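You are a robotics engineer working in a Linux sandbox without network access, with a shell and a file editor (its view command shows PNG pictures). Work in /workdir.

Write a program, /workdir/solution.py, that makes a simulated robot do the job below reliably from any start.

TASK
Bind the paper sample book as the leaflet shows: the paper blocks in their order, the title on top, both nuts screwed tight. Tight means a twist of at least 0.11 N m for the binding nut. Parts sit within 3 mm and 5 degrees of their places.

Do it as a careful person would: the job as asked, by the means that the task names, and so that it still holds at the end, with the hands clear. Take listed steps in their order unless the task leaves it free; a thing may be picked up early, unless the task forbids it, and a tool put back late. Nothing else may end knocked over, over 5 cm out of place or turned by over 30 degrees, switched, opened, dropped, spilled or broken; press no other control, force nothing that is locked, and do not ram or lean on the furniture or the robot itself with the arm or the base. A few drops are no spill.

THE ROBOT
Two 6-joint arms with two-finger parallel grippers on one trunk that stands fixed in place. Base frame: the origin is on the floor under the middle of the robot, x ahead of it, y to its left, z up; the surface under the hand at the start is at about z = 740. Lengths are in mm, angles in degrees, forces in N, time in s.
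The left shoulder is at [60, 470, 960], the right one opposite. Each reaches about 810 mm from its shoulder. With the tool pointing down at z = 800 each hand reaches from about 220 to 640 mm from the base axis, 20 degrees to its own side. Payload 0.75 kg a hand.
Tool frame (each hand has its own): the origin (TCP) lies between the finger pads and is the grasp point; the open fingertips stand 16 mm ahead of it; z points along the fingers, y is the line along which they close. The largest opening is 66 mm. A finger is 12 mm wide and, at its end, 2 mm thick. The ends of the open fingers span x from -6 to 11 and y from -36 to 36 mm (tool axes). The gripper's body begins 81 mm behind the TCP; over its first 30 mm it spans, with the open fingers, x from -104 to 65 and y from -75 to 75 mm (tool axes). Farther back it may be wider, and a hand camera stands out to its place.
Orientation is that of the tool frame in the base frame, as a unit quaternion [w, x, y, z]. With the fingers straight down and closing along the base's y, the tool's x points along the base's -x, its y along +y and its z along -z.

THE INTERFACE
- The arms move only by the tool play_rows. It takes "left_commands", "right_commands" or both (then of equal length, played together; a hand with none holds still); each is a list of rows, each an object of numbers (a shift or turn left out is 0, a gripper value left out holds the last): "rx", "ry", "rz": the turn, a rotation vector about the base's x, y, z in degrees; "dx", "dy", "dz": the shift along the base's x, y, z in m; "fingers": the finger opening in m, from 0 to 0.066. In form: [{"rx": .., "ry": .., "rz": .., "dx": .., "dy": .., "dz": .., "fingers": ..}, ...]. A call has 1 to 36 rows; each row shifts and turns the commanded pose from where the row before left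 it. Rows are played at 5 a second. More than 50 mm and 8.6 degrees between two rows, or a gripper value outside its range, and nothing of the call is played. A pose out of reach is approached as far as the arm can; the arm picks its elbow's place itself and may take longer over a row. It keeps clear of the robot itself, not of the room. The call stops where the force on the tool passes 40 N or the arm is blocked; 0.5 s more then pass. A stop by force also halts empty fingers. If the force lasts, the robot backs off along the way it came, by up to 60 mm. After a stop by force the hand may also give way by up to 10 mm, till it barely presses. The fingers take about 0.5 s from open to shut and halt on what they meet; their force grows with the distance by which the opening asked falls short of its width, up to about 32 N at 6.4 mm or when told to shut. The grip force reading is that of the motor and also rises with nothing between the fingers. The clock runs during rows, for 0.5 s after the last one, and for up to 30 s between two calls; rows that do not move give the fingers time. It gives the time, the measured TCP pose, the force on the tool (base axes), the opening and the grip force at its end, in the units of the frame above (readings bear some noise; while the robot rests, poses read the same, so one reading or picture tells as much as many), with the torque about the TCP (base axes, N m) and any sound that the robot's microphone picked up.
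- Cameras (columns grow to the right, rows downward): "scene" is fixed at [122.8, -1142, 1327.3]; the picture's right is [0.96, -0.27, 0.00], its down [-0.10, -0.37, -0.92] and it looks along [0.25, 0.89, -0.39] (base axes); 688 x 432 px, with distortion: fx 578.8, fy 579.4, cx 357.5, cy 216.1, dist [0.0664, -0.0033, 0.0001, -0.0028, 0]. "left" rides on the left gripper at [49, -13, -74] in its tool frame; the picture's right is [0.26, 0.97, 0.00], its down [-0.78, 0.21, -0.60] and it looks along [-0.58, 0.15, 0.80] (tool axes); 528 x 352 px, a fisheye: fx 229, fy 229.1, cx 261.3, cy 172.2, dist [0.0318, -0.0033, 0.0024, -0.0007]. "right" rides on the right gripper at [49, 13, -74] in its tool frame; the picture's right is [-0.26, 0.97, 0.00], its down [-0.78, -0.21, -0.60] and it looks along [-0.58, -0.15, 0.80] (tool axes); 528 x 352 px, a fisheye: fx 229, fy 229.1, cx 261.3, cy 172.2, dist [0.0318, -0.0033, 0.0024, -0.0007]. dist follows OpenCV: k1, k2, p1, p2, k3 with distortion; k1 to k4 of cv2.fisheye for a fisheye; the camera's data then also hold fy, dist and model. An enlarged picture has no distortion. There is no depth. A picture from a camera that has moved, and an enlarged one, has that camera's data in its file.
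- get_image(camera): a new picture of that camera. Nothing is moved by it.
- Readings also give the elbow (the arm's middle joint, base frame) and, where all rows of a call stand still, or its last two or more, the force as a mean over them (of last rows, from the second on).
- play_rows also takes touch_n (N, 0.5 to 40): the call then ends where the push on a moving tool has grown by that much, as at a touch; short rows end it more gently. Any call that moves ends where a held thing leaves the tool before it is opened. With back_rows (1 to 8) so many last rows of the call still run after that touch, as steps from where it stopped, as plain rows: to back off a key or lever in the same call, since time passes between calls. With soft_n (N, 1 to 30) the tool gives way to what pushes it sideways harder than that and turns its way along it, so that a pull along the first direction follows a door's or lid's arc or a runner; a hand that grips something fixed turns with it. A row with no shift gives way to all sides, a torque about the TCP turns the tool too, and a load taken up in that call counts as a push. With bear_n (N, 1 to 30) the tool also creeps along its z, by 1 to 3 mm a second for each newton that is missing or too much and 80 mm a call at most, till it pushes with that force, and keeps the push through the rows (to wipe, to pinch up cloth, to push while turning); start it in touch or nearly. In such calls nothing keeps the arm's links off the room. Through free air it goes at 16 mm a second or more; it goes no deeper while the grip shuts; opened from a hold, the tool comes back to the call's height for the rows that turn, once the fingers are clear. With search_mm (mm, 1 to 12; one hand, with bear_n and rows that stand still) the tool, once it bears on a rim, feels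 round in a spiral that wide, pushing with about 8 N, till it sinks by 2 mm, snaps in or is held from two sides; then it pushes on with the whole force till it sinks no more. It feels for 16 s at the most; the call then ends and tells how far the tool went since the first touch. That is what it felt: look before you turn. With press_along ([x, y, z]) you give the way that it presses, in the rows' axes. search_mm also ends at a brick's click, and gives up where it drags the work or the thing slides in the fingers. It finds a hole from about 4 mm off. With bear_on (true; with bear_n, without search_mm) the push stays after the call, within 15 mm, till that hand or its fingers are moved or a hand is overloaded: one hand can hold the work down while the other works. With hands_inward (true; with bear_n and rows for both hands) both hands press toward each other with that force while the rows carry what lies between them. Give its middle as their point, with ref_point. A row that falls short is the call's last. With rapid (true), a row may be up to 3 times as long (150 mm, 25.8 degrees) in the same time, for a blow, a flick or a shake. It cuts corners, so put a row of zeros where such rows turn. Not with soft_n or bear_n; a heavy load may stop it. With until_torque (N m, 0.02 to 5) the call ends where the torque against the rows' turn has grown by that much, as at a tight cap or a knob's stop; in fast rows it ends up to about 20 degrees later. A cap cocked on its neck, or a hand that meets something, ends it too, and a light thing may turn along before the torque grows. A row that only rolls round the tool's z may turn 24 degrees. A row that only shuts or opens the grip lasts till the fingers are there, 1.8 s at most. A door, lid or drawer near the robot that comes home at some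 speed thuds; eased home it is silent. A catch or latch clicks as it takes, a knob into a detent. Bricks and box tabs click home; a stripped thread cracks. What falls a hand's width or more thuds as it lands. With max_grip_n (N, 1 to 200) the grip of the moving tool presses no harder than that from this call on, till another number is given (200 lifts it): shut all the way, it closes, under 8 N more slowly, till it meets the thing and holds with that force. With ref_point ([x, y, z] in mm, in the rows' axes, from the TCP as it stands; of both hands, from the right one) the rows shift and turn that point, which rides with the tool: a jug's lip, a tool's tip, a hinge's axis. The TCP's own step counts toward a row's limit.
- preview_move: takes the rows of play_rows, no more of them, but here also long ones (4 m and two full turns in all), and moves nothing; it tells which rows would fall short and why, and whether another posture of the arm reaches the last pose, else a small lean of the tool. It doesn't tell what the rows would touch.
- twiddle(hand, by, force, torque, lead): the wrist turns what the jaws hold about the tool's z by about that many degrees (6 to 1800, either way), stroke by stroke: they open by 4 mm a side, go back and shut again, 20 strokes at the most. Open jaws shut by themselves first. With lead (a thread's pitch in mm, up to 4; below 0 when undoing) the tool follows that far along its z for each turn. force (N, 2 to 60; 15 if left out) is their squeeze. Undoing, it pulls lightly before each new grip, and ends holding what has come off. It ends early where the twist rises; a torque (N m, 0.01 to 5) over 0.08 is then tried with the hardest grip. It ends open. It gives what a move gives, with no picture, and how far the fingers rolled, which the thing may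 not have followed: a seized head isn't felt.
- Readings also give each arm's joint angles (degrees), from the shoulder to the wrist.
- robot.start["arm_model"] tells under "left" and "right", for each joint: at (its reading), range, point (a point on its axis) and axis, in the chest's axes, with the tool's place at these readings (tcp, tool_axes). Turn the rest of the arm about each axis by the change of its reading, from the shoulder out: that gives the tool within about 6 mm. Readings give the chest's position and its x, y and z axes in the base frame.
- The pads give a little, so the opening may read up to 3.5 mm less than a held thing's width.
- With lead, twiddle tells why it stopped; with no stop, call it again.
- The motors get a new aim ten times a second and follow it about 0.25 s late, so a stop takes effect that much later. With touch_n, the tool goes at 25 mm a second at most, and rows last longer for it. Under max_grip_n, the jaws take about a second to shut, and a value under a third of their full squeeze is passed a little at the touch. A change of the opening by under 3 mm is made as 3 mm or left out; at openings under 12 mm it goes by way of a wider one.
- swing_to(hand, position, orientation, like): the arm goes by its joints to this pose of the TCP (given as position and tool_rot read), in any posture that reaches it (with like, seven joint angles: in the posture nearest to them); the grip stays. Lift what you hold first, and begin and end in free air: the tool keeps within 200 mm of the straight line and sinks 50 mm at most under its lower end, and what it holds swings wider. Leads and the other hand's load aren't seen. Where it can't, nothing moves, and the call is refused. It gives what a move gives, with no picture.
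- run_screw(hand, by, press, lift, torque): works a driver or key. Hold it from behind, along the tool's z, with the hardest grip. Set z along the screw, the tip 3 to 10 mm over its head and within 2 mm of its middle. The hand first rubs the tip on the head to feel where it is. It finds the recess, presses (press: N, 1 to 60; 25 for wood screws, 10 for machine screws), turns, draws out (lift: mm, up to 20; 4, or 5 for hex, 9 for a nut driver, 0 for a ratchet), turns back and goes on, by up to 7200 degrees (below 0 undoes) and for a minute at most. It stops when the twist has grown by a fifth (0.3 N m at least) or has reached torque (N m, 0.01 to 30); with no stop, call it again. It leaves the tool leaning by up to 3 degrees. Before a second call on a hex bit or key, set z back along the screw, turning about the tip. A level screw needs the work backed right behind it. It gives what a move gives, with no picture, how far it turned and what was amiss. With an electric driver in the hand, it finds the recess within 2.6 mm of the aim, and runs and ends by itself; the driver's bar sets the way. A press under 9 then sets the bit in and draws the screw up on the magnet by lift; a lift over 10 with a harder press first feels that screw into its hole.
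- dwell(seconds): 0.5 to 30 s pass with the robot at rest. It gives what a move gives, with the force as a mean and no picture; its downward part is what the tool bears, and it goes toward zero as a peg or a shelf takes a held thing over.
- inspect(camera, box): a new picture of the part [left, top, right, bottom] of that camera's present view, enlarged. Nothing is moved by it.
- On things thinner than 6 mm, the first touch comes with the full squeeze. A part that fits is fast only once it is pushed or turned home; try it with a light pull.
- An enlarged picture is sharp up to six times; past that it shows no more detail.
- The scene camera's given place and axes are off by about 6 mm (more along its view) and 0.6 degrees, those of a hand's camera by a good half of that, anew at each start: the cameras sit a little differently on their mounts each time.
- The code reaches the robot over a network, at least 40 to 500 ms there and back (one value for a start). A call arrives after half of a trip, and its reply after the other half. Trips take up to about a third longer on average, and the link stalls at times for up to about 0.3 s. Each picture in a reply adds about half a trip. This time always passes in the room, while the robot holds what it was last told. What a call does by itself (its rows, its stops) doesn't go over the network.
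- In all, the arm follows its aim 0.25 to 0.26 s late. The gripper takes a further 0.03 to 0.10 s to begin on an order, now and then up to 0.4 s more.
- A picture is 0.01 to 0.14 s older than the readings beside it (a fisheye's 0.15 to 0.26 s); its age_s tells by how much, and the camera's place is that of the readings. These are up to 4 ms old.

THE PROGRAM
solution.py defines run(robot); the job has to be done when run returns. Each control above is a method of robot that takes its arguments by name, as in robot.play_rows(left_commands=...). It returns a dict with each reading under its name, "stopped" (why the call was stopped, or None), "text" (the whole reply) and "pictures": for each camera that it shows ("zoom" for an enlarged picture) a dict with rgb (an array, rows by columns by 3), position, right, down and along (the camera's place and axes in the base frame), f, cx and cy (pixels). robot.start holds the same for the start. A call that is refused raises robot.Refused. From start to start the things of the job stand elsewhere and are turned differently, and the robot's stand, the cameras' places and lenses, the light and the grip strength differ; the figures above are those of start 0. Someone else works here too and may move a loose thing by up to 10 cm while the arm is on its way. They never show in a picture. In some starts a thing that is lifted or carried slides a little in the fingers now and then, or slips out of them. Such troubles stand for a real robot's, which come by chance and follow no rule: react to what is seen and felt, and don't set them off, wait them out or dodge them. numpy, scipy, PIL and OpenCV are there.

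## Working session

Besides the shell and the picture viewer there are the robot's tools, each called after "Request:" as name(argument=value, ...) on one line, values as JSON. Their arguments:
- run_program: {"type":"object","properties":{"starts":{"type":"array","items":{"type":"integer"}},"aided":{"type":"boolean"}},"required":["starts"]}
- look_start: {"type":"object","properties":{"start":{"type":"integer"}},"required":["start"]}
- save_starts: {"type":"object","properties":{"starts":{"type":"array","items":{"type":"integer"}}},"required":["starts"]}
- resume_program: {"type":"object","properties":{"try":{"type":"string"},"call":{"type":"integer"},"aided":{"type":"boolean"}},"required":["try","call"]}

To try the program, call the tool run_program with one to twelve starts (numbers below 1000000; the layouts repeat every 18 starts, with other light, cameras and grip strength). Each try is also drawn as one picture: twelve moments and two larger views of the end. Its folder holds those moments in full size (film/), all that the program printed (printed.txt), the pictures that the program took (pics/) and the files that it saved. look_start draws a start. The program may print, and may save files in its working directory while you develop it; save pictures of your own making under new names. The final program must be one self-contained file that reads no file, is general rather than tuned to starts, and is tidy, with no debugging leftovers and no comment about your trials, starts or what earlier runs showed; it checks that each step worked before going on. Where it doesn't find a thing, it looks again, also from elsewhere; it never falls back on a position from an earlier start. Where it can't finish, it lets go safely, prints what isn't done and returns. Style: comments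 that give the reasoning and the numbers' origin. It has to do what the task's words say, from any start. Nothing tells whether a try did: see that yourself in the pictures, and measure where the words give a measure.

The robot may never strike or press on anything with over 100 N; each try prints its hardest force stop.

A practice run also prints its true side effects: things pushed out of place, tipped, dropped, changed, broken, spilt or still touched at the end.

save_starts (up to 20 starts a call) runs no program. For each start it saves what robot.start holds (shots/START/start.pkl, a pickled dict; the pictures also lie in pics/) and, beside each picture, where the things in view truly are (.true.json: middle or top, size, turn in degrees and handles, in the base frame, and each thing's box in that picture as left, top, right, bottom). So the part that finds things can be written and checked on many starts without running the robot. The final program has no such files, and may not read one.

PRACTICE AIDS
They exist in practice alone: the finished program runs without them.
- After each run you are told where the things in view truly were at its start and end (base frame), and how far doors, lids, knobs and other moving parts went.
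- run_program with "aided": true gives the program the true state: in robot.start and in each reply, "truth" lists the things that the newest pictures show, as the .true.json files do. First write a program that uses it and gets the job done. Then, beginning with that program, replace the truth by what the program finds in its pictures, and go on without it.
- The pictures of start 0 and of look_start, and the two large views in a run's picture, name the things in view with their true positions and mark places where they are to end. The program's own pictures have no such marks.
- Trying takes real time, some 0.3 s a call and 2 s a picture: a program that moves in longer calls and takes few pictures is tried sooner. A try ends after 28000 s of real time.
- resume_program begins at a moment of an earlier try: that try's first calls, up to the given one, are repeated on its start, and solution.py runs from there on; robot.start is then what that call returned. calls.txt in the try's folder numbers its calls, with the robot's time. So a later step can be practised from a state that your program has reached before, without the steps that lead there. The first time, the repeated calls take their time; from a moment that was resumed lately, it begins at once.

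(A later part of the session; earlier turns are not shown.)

View /workdir/view/scenes0.png

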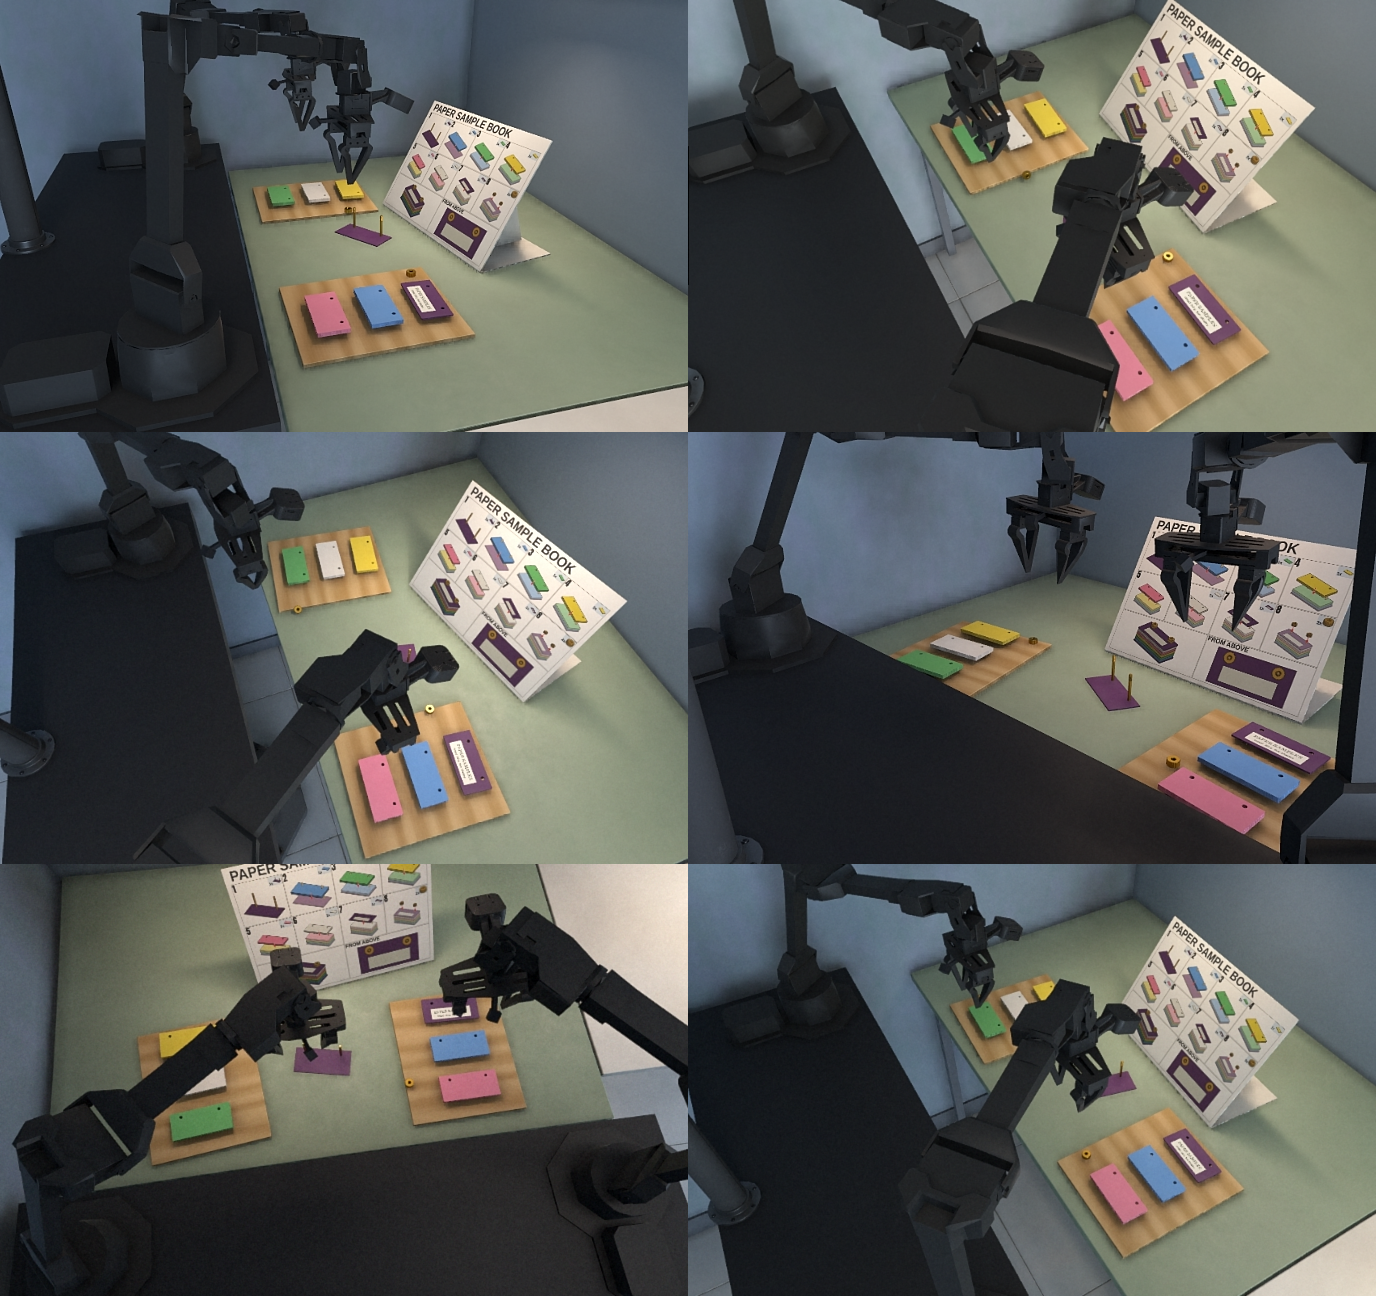

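View /workdir/view/scenes1.png

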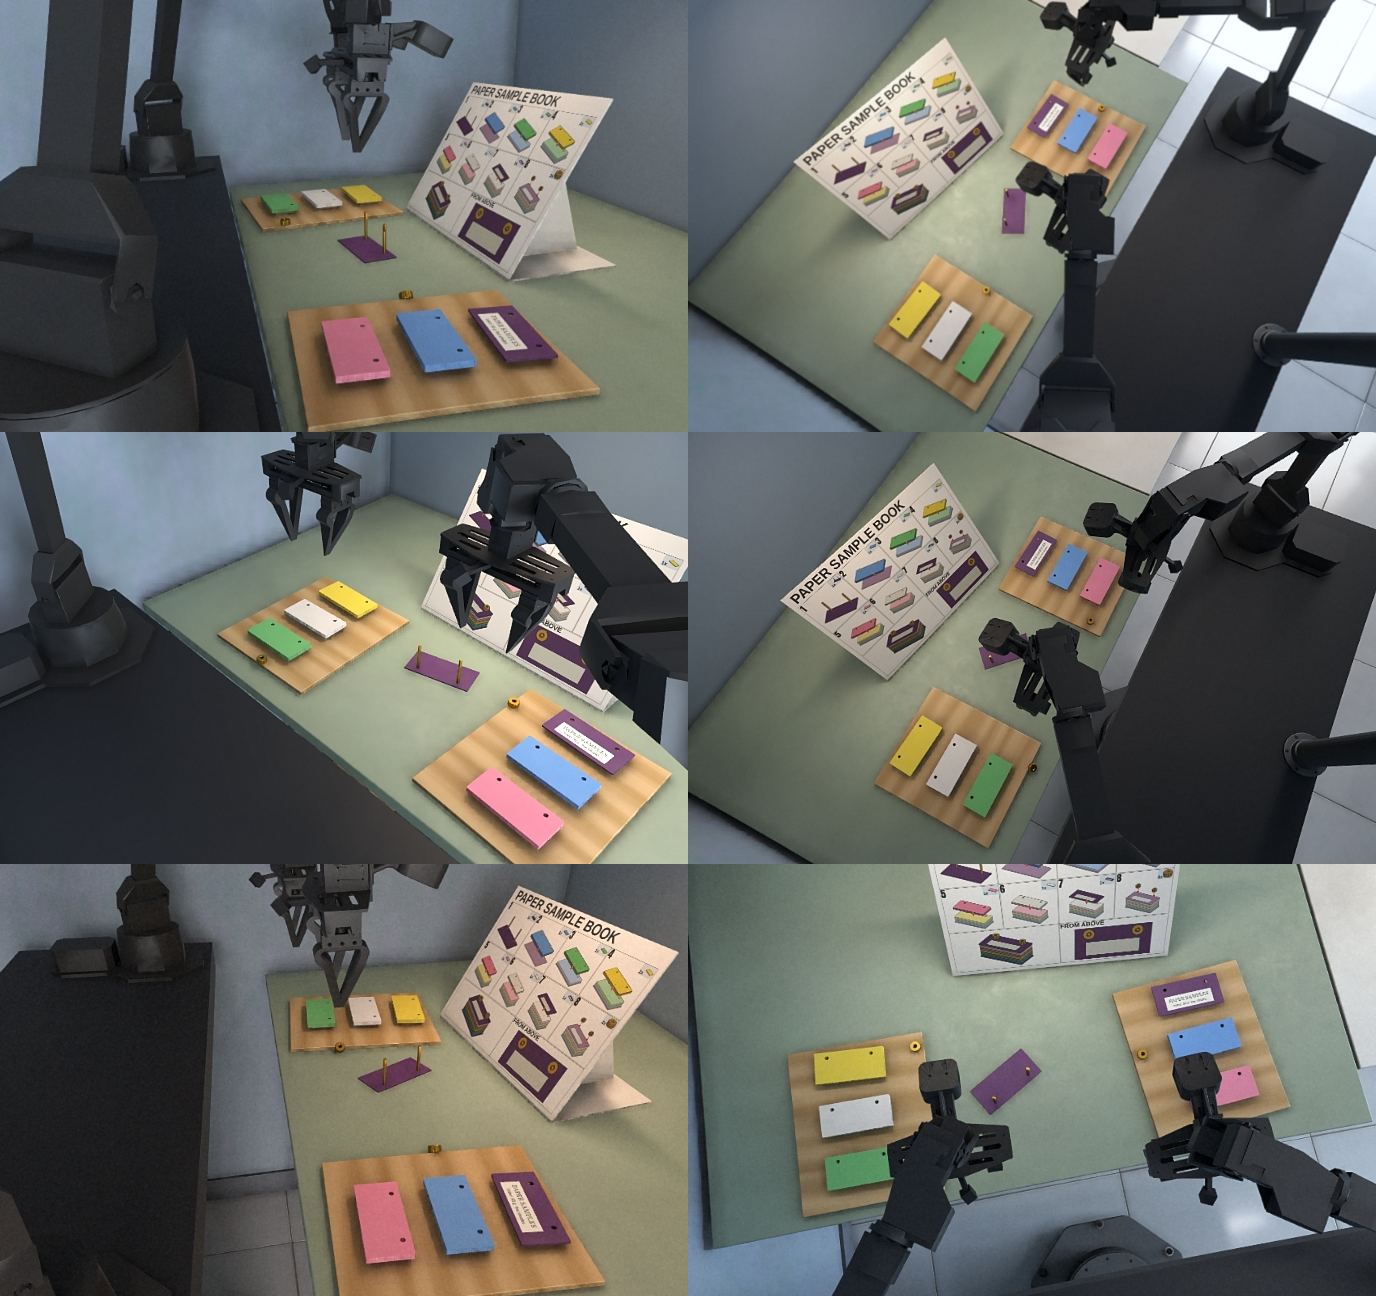

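View /workdir/view/scenes2.png

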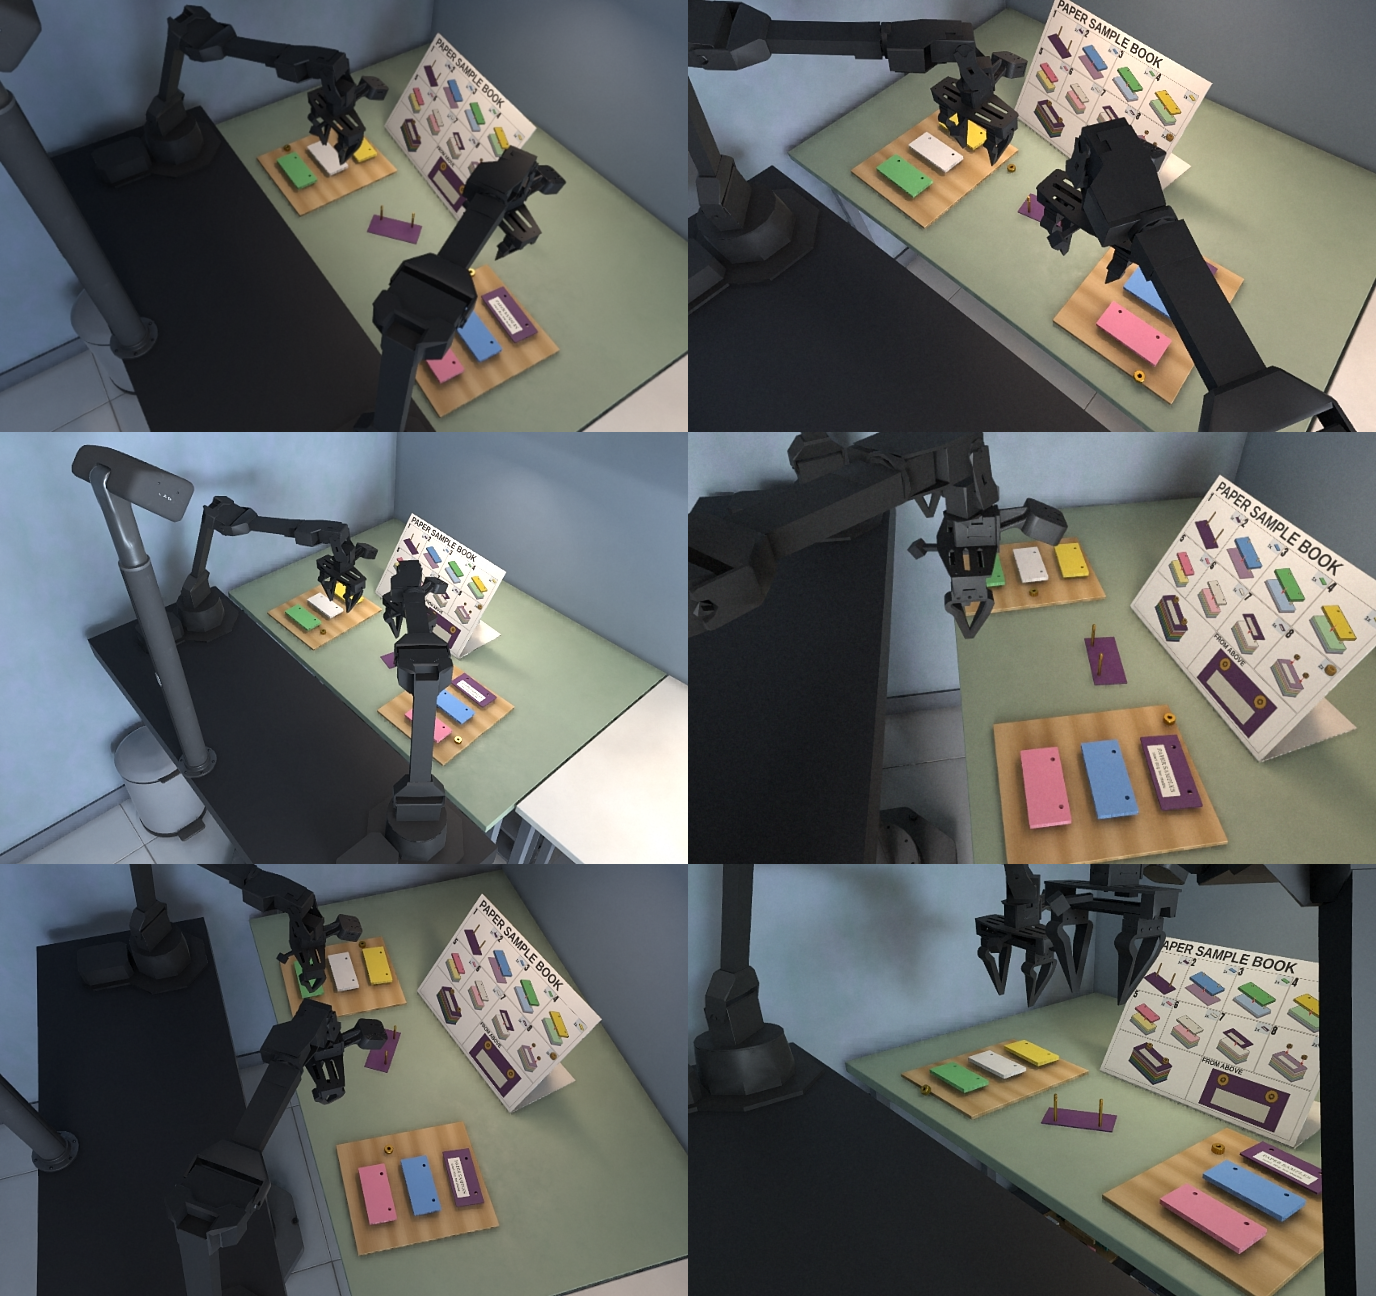

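```bash
cd /workdir; cat > solution.py <<'E'
def run(robot):
    def z(cam, box):
        r = robot.inspect(camera=cam, box=box)
        p = r['pictures']['zoom']
        print(cam, box, p['rgb'].shape, {k:v for k,v in p.items() if k!='rgb'}, r['t'] if 't' in r else None, list(r.keys()))
        print(r['text'])
    z('scene',[410,70,670,290])
    z('scene',[430,100,540,190])
    z('scene',[510,110,620,200])
    z('scene',[420,170,560,270])
    z('scene',[320,200,420,270])
    z('scene',[440,290,580,380])
    z('scene',[380,275,440,315])
    z('scene',[300,300,410,400])
    z('left',[0,0,528,352])
    z('left',[180,60,330,180])
    z('right',[180,60,330,180])
    r = robot.get_image(camera='left')
    print(r['text'], list(r.keys()))
E
```

```text
(no output)
```

Request:
run_program(starts=[6])

```text
start 6: the program ran to its end; ended at 3 s after 12 calls; force stops 0; side effects: none; picture: runs/002_start6/film.png
truly, at the start (base frame, mm): back cover middle [402.0, 112.0, 768.0], turned -82.0 degrees; blue paper block middle [380.0, -255.0, 760.0], turned -95.0 degrees; green paper block middle [289.0, 402.0, 760.0], turned -85.0 degrees; yellow paper block middle [478.0, 420.0, 760.0], turned -88.0 degrees; pink paper block middle [285.0, -248.0, 760.0], turned -95.0 degrees; white paper block middle [384.0, 411.0, 760.0], turned -85.0 degrees; front cover middle [475.0, -261.0, 757.0], turned -97.0 degrees; binding nut middle [284.0, 279.0, 753.0], turned 177.0 degrees; binding nut middle [397.0, -115.0, 750.0], turned -171.0 degrees; cover board middle [371.0, -244.0, 748.0], turned -94.0 degrees; sample book leaflet middle [658.0, 120.0, 873.0], turned -88.0 degrees; paper board middle [375.0, 400.0, 748.0], turned -84.0 degrees
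truly, at the end (base frame, mm): back cover middle [402.0, 112.0, 768.0], turned -82.0 degrees; blue paper block middle [380.0, -255.0, 760.0], turned -95.0 degrees; green paper block middle [289.0, 402.0, 760.0], turned -85.0 degrees; yellow paper block middle [478.0, 420.0, 760.0], turned -88.0 degrees; pink paper block middle [285.0, -248.0, 760.0], turned -95.0 degrees; white paper block middle [384.0, 411.0, 760.0], turned -85.0 degrees; front cover middle [475.0, -261.0, 757.0], turned -97.0 degrees; binding nut middle [284.0, 279.0, 753.0], turned 177.0 degrees; binding nut middle [397.0, -115.0, 750.0], turned -171.0 degrees; cover board middle [371.0, -244.0, 748.0], turned -94.0 degrees; sample book leaflet middle [658.0, 120.0, 873.0], turned -88.0 degrees; paper board middle [375.0, 400.0, 748.0], turned -84.0 degrees
 cy of its own
scene [440, 290, 580, 380] (433, 688, 3) {'position': array([ 138.1, -823.9, 1090.7]), 'right': array([ 0.9663, -0.2572,  0.    ]), 'down': array([-0.074 , -0.2779, -0.9577]), 'along': array([ 0.2464,  0.9255, -0.2876]), 'f': 2799.2, 'cx': -388.9, 'cy': -354.2, 'age_s': 0.127} None ['stopped', 'text', '4.84 times; it has an f, cx and cy of its own', 'pictures']
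4.84 times; it has an f, cx and cy of its own
scene [380, 275, 440, 315] (433, 688, 3) {'position': array([ 138.1, -823.9, 1090.7]), 'right': array([ 0.9663, -0.2572,  0.    ]), 'down': array([-0.074 , -0.2779, -0.9577]), 'along': array([ 0.2464,  0.9255, -0.2876]), 'f': 6301.1, 'cx': -227.4, 'cy': -640.2, 'age_s': 0.114} None ['stopped', 'text', '10.89 times; it has an f, cx and cy of its own', 'pictures']
10.89 times; it has an f, cx and cy of its own
scene [300, 300, 410, 400] (433, 688, 3) {'position': array([ 138.1, -823.9, 1090.7]), 'right': array([ 0.9663, -0.2572,  0.    ]), 'down': array([-0.074 , -0.2779, -0.9577]), 'along': array([ 0.2464,  0.9255, -0.2876]), 'f': 2534.8, 'cx': 354.5, 'cy': -366.2, 'age_s': 0.131} None ['stopped', 'text', '4.38 times; it has an f, cx and cy of its own', 'pictures']
4.38 times; it has an f, cx and cy of its own
left [0, 0, 528, 352] (528, 528, 3) {'position': array([ 335. ,  150.4, 1050.9]), 'right': array([-0.2517,  0.9677,  0.0134]), 'down': array([0.7851, 0.196 , 0.5876]), 'along': array([ 0.566 ,  0.1584, -0.809 ]), 'f': 123.1, 'cx': 263.8, 'cy': 263.8, 'age_s': 0.248} None ['stopped', 'text', '0.54 times; it has an f, cx and cy of its own', 'pictures']
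0.54 times; it has an f, cx and cy of its own
left [180, 60, 330, 180] (528, 528, 3) {'position': array([ 335. ,  150.4, 1050.9]), 'right': array([-0.2517,  0.9677,  0.0134]), 'down': array([0.785 , 0.196 , 0.5876]), 'along': array([ 0.566 ,  0.1584, -0.809 ]), 'f': 719.7, 'cx': 287.7, 'cy': 449.6, 'age_s': 0.235} None ['stopped', 'text', '3.14 times; it has an f, cx and cy of its own', 'pictures']
3.14 times; it has an f, cx and cy of its own
right [180, 60, 330, 180] (528, 528, 3) {'position': array([ 283.6, -105. , 1053.2]), 'right': array([ 0.2519,  0.9676, -0.0164]), 'down': array([ 0.7827, -0.1937,  0.5915]), 'along': array([ 0.5691, -0.1618, -0.8061]), 'f': 719.7, 'cx': 287.7, 'cy': 449.6, 'age_s': 0.229} None ['stopped', 'text', '3.14 times; it has an f, cx and cy of its own', 'pictures']
3.14 times; it has an f, cx and cy of its own
taken ['stopped', 'text', 'taken', 'pictures']
```

```bash
cd /workdir; ls -R runs/002_start6; cat runs/002_start6/calls.txt; cat > mont.py <<'E'
import sys
from PIL import Image
out=sys.argv[1]; n=int(sys.argv[2]); fs=sys.argv[3:]
ims=[Image.open(f).convert('RGB') for f in fs]
w=max(i.width for i in ims); h=max(i.height for i in ims)
W=Image.new('RGB',(w*n,h*((len(ims)+n-1)//n)))
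for k,i in enumerate(ims): W.paste(i,(w*(k%n),h*(k//n)))
W.save(out)
E
python3 mont.py view/a.png 2 $(ls runs/002_start6/pics/*zoom*.png | head -8); python3 mont.py view/b.png 3 $(ls runs/002_start6/pics/*zoom*.png | tail -3)
```

```text
runs/002_start6:
calls.txt
film
film.png
pics
printed.txt
solution.py

runs/002_start6/film:
00_0s.png
01_0s.png
02_0s.png
03_0s.png
04_0s.png
05_0s.png
06_3s.png
07_3s.png
08_3s.png
09_3s.png
10_3s.png
11_3s.png

runs/002_start6/pics:
000_left.json
000_left.png
000_right.json
000_right.png
000_scene.json
000_scene.png
001_zoom.json
001_zoom.png
002_zoom.json
002_zoom.png
003_zoom.json
003_zoom.png
004_zoom.json
004_zoom.png
005_zoom.json
005_zoom.png
006_zoom.json
006_zoom.png
007_zoom.json
007_zoom.png
008_zoom.json
008_zoom.png
009_zoom.json
009_zoom.png
010_zoom.json
010_zoom.png
011_zoom.json
011_zoom.png
012_left.json
012_left.png
1 0.1 s inspect
2 0.3 s inspect
3 0.6 s inspect
4 0.8 s inspect
5 1.0 s inspect
6 1.2 s inspect
7 1.5 s inspect
8 1.7 s inspect
9 1.9 s inspect
10 2.3 s inspect
11 2.5 s inspect
12 2.7 s get_image
```

View /workdir/view/a.png

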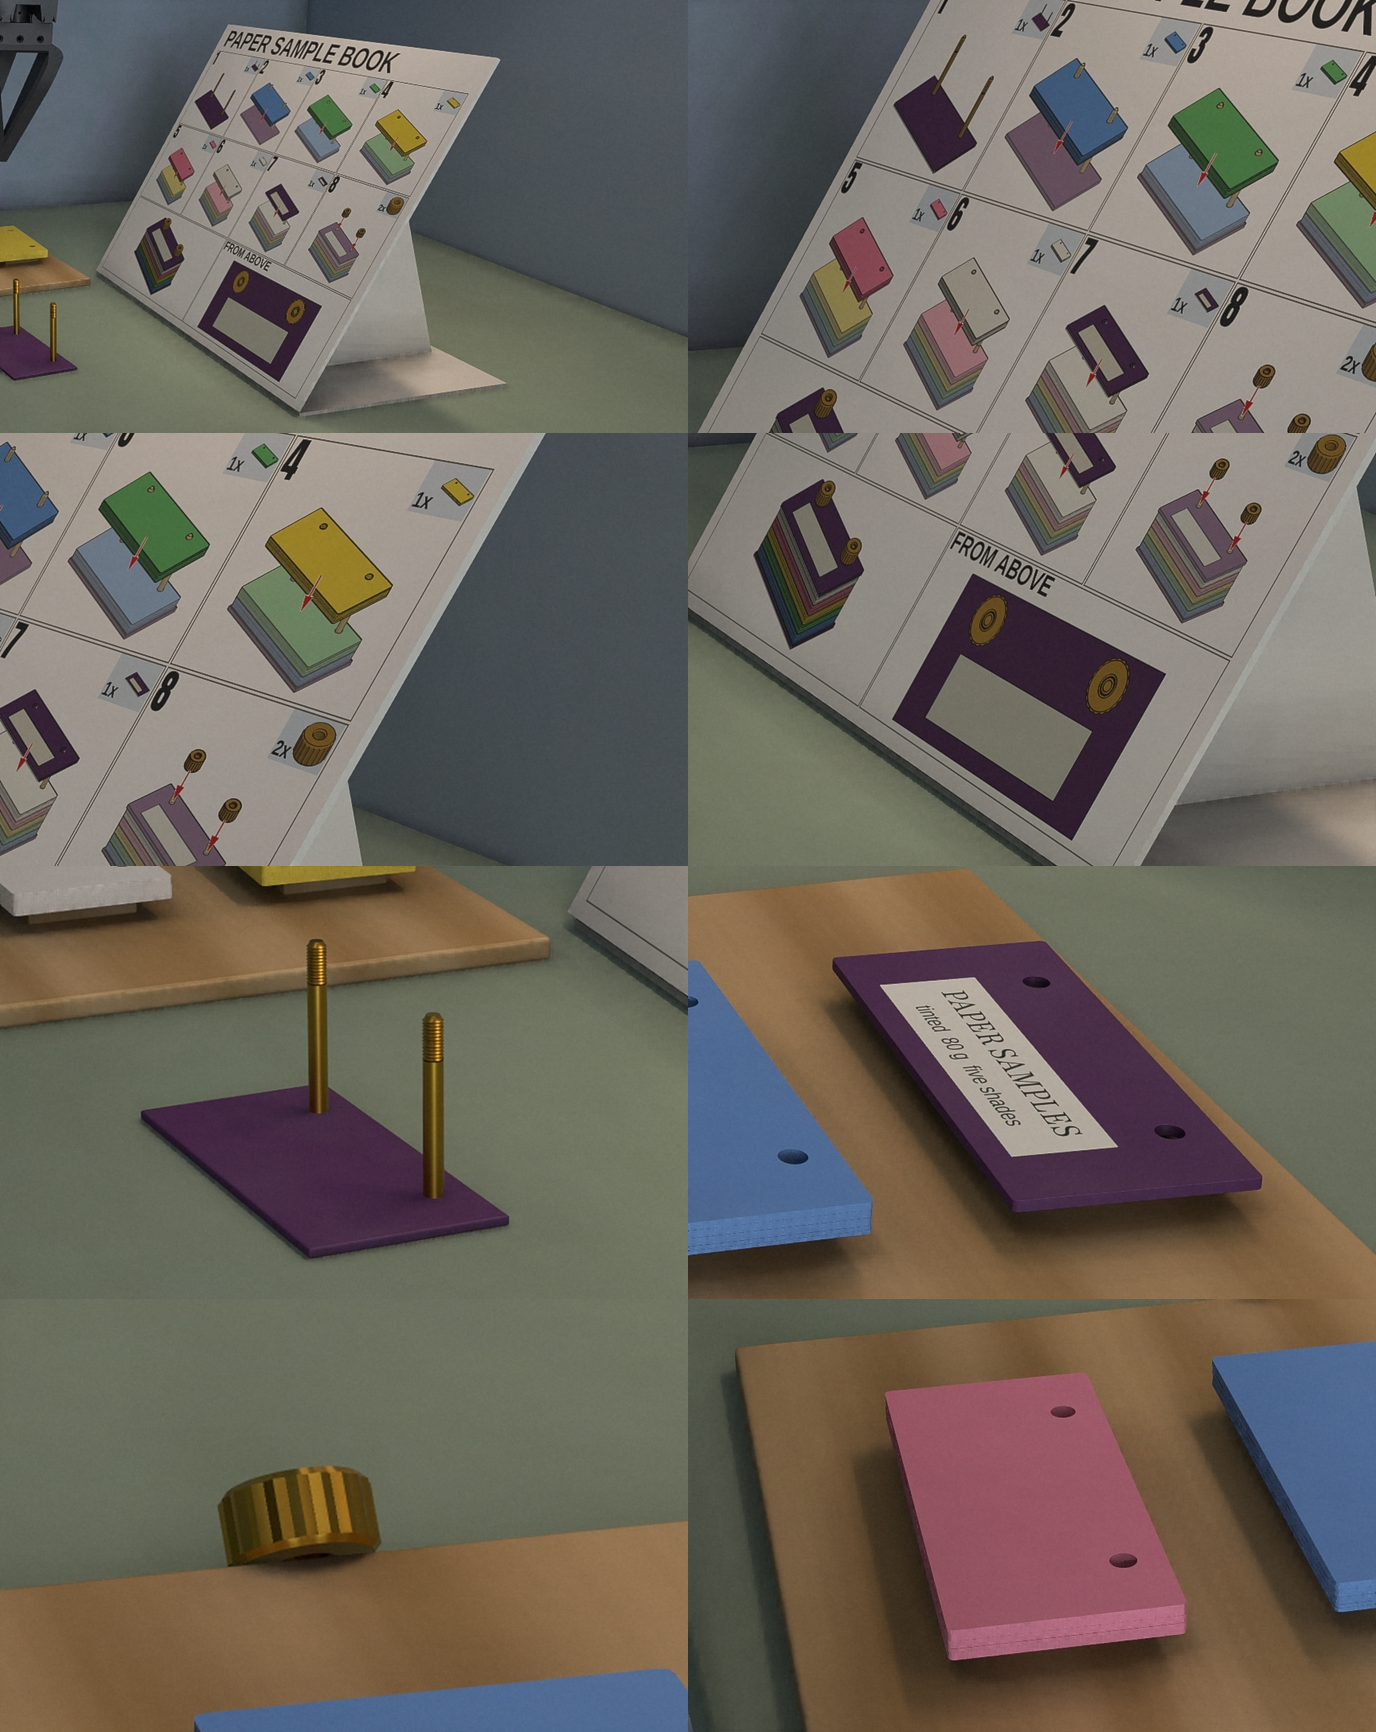

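View /workdir/view/b.png

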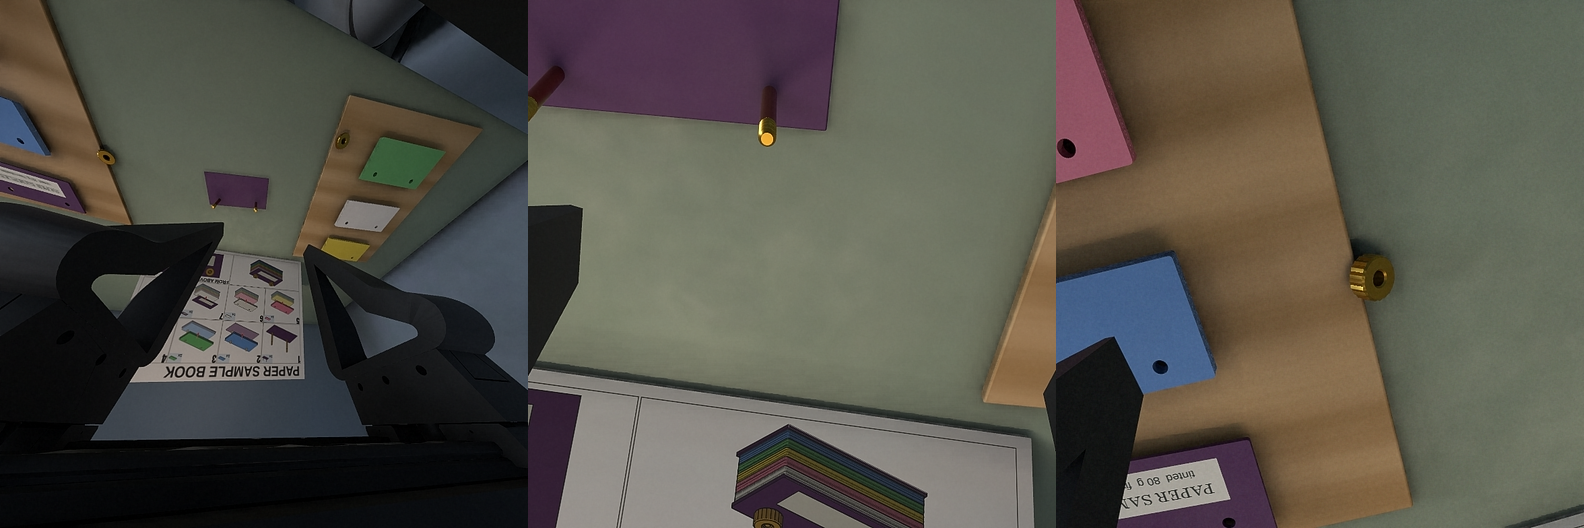

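```bash
cd /workdir; cat > solution.py <<'E'
import numpy as np, os, sys, time
from scipy.spatial.transform import Rotation as Rot
def run(robot):
    print(os.getcwd(), os.listdir('.'), sys.version, os.path.exists('/workdir/mont.py'))
    print([a for a in dir(robot) if not a.startswith('_')])
    def show(tag, r):
        q=r['left_tool_rot']; R=Rot.from_quat([q[1],q[2],q[3],q[0]])
        e=(R*Rot.from_euler('y',180,degrees=True).inv()).as_rotvec(degrees=True)
        print(tag, r['t'], r['left_position'], np.round(e,2), r['left_wrist_force'], r['left_wrist_torque'], r['left_joint angles'], r['stopped'], list(r.get('pictures',{})))
    show('start', robot.start)
    t=time.time()
    r=robot.play_rows(left_commands=[{}]); show('zero', r); print(r['text']); print(r.keys())
    r=robot.play_rows(left_commands=[{}]); show('zero', r)
    r=robot.play_rows(left_commands=[dict(dx=0.02,dz=-0.03,dy=-0.008)]*5); show('move 100,-40,-150', r)
    r=robot.play_rows(left_commands=[{}]*3); show('zero', r)
    for ax in 'xyz':
        for s in (1,-1):
            for k in range(8):
                r=robot.play_rows(left_commands=[{'d'+ax:0.001*s}]); show(f'{ax}{s}', r)
    for ax in 'xyz':
        for s in (1,-1):
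            for k in range(4):
                r=robot.play_rows(left_commands=[{'r'+ax:0.5*s}]); show(f'r{ax}{s}', r)
    print(time.time()-t)
    print(robot.preview_move(left_commands=[dict(dx=0.3)])['text'])
    print(robot.dwell(seconds=1)['text'])
E
```

```text
(no output)
```

Request:
run_program(starts=[0])

```text
start 0: the program ran to its end; ended at 84 s after 78 calls; force stops 0; side effects: none; picture: runs/003_start0/film.png
truly, at the start (base frame, mm): back cover middle [468.0, 54.0, 768.0], turned -54.0 degrees; blue paper block middle [399.0, -279.0, 760.0], turned -91.0 degrees; green paper block middle [313.0, 316.0, 760.0], turned -91.0 degrees; yellow paper block middle [503.0, 313.0, 760.0], turned -94.0 degrees; pink paper block middle [304.0, -280.0, 760.0], turned -91.0 degrees; white paper block middle [408.0, 315.0, 760.0], turned -91.0 degrees; front cover middle [494.0, -278.0, 757.0], turned -93.0 degrees; binding nut middle [466.0, 183.0, 753.0], turned 15.0 degrees; binding nut middle [505.0, -172.0, 753.0], turned 172.0 degrees; cover board middle [389.0, -269.0, 748.0], turned -90.0 degrees; paper board middle [398.0, 305.0, 748.0], turned -91.0 degrees; sample book leaflet middle [705.0, 33.0, 873.0], turned -79.0 degrees
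truly, at the end (base frame, mm): back cover middle [468.0, 54.0, 768.0], turned -54.0 degrees; blue paper block middle [399.0, -279.0, 760.0], turned -91.0 degrees; green paper block middle [313.0, 316.0, 760.0], turned -91.0 degrees; yellow paper block middle [503.0, 313.0, 760.0], turned -94.0 degrees; pink paper block middle [304.0, -280.0, 760.0], turned -91.0 degrees; white paper block middle [408.0, 315.0, 760.0], turned -91.0 degrees; front cover middle [494.0, -278.0, 757.0], turned -93.0 degrees; binding nut middle [466.0, 183.0, 753.0], turned 15.0 degrees; binding nut middle [505.0, -172.0, 753.0], turned 172.0 degrees; sample book leaflet middle [705.0, 33.0, 873.0], turned -79.0 degrees; cover board middle [389.0, -269.0, 748.0], turned -90.0 degrees; paper board middle [398.0, 305.0, 748.0], turned -91.0 degrees
 [0.06, 0.08, 0.0] [47.1, 50.0, 0.0, 46.9, 1.2, 85.3, 46.6] None []
ry-1 70.8 [437.7, 58.1, 869.7] [ 0.8   1.95 -0.46] [2.4, -2.6, 0.5] [0.0, 0.1, -0.03] [47.1, 50.0, 0.0, 47.3, 1.0, 84.8, 46.6] None []
ry-1 71.9 [438.7, 59.5, 865.2] [ 1.15  1.6  -0.34] [4.2, -4.4, 0.5] [0.07, 0.04, 0.0] [47.2, 50.0, 0.0, 48.2, 0.5, 83.8, 46.7] None []
ry-1 72.9 [437.2, 61.0, 859.4] [ 1.37  1.72 -0.34] [4.5, -5.8, -1.0] [0.04, 0.11, 0.01] [47.2, 49.9, 0.0, 49.4, 0.4, 82.9, 46.8] None []
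rz1 74.0 [437.1, 61.3, 859.6] [1.49 1.72 0.23] [0.1, -1.6, -1.4] [-0.08, 0.0, 0.02] [47.2, 49.9, 0.0, 49.4, 0.3, 83.0, 47.4] None []
rz1 75.0 [437.4, 61.0, 858.9] [1.49 1.26 0.8 ] [4.6, -6.1, -1.6] [0.05, 0.04, 0.01] [47.3, 49.9, 0.0, 49.6, 0.0, 82.6, 48.1] None []
rz1 76.1 [436.6, 61.3, 857.8] [1.49 1.49 1.26] [3.6, -4.7, -0.8] [0.04, -0.01, 0.02] [47.3, 49.8, 0.0, 49.9, 0.1, 82.4, 48.5] None []
rz1 77.2 [435.7, 62.0, 858.4] [1.83 1.6  1.72] [-0.9, 0.8, -0.7] [-0.1, -0.01, 0.0] [47.3, 49.8, 0.0, 49.9, 0.1, 82.8, 49.1] None []
rz-1 78.2 [435.8, 61.8, 858.8] [1.72 1.6  1.6 ] [0.9, -2.0, -1.6] [0.03, 0.05, 0.01] [47.3, 49.8, 0.0, 49.8, 0.1, 82.8, 48.8] None []
rz-1 79.2 [436.0, 61.5, 859.6] [1.72 1.6  1.26] [-1.1, 1.3, -1.4] [-0.04, -0.07, -0.02] [47.3, 49.8, 0.0, 49.7, 0.2, 83.0, 48.5] None []
rz-1 80.3 [436.7, 60.4, 858.6] [1.26 1.37 0.46] [4.7, -4.8, -0.8] [0.05, 0.06, 0.0] [47.3, 49.7, 0.0, 49.9, 0.2, 82.3, 47.8] None []
rz-1 81.3 [436.6, 60.8, 858.8] [1.37 1.37 0.23] [1.6, -1.5, -1.6] [-0.08, -0.04, 0.0] [47.3, 49.7, 0.0, 49.9, 0.1, 82.3, 47.6] None []
46.28208351135254
left hand would fall short: row 1 (row 1: the arm is stretched; short by 252.0 mm and 0.0 degrees; no clear posture reaches the last pose from here)
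t: 83.6
left_position: [436.8, 60.9, 859.4]
left_tool_rot: [-0.011, -0.002, 1.0, 0.012]
left_wrist_force: [1.0, -1.0, -0.8]
left_mean force: [1.63, -1.99, -1.15]
left_wrist_torque: [-0.09, 0.0, 0.0]
left_grip_width: 66.0
left_gripper_force: 0.1
left_joint angles: [47.3, 49.6, 0.0, 49.9, 0.1, 82.4, 47.6]
left_elbow: [240.9, 274.2, 1109.1]
right_position: [360.0, -211.1, 1002.7]
right_tool_rot: [-0.006, -0.001, 1.0, -0.005]
right_wrist_force: [0.0, -0.6, 0.2]
right_mean force: [0.3, -0.02, -0.12]
right_wrist_torque: [0.01, -0.04, -0.01]
right_grip_width: 66.0
right_gripper_force: 0.1
right_joint angles: [40.7, 8.4, 0.0, 90.4, 0.2, 82.1, 40.5]
right_elbow: [138.1, -403.0, 1247.9]
chest position: [-0.1, -0.0, 960.0]
chest axes: [[1.0, 0.0, 0.0], [0.0, 1.0, 0.0], [0.0, 0.0, 1.0]]
```

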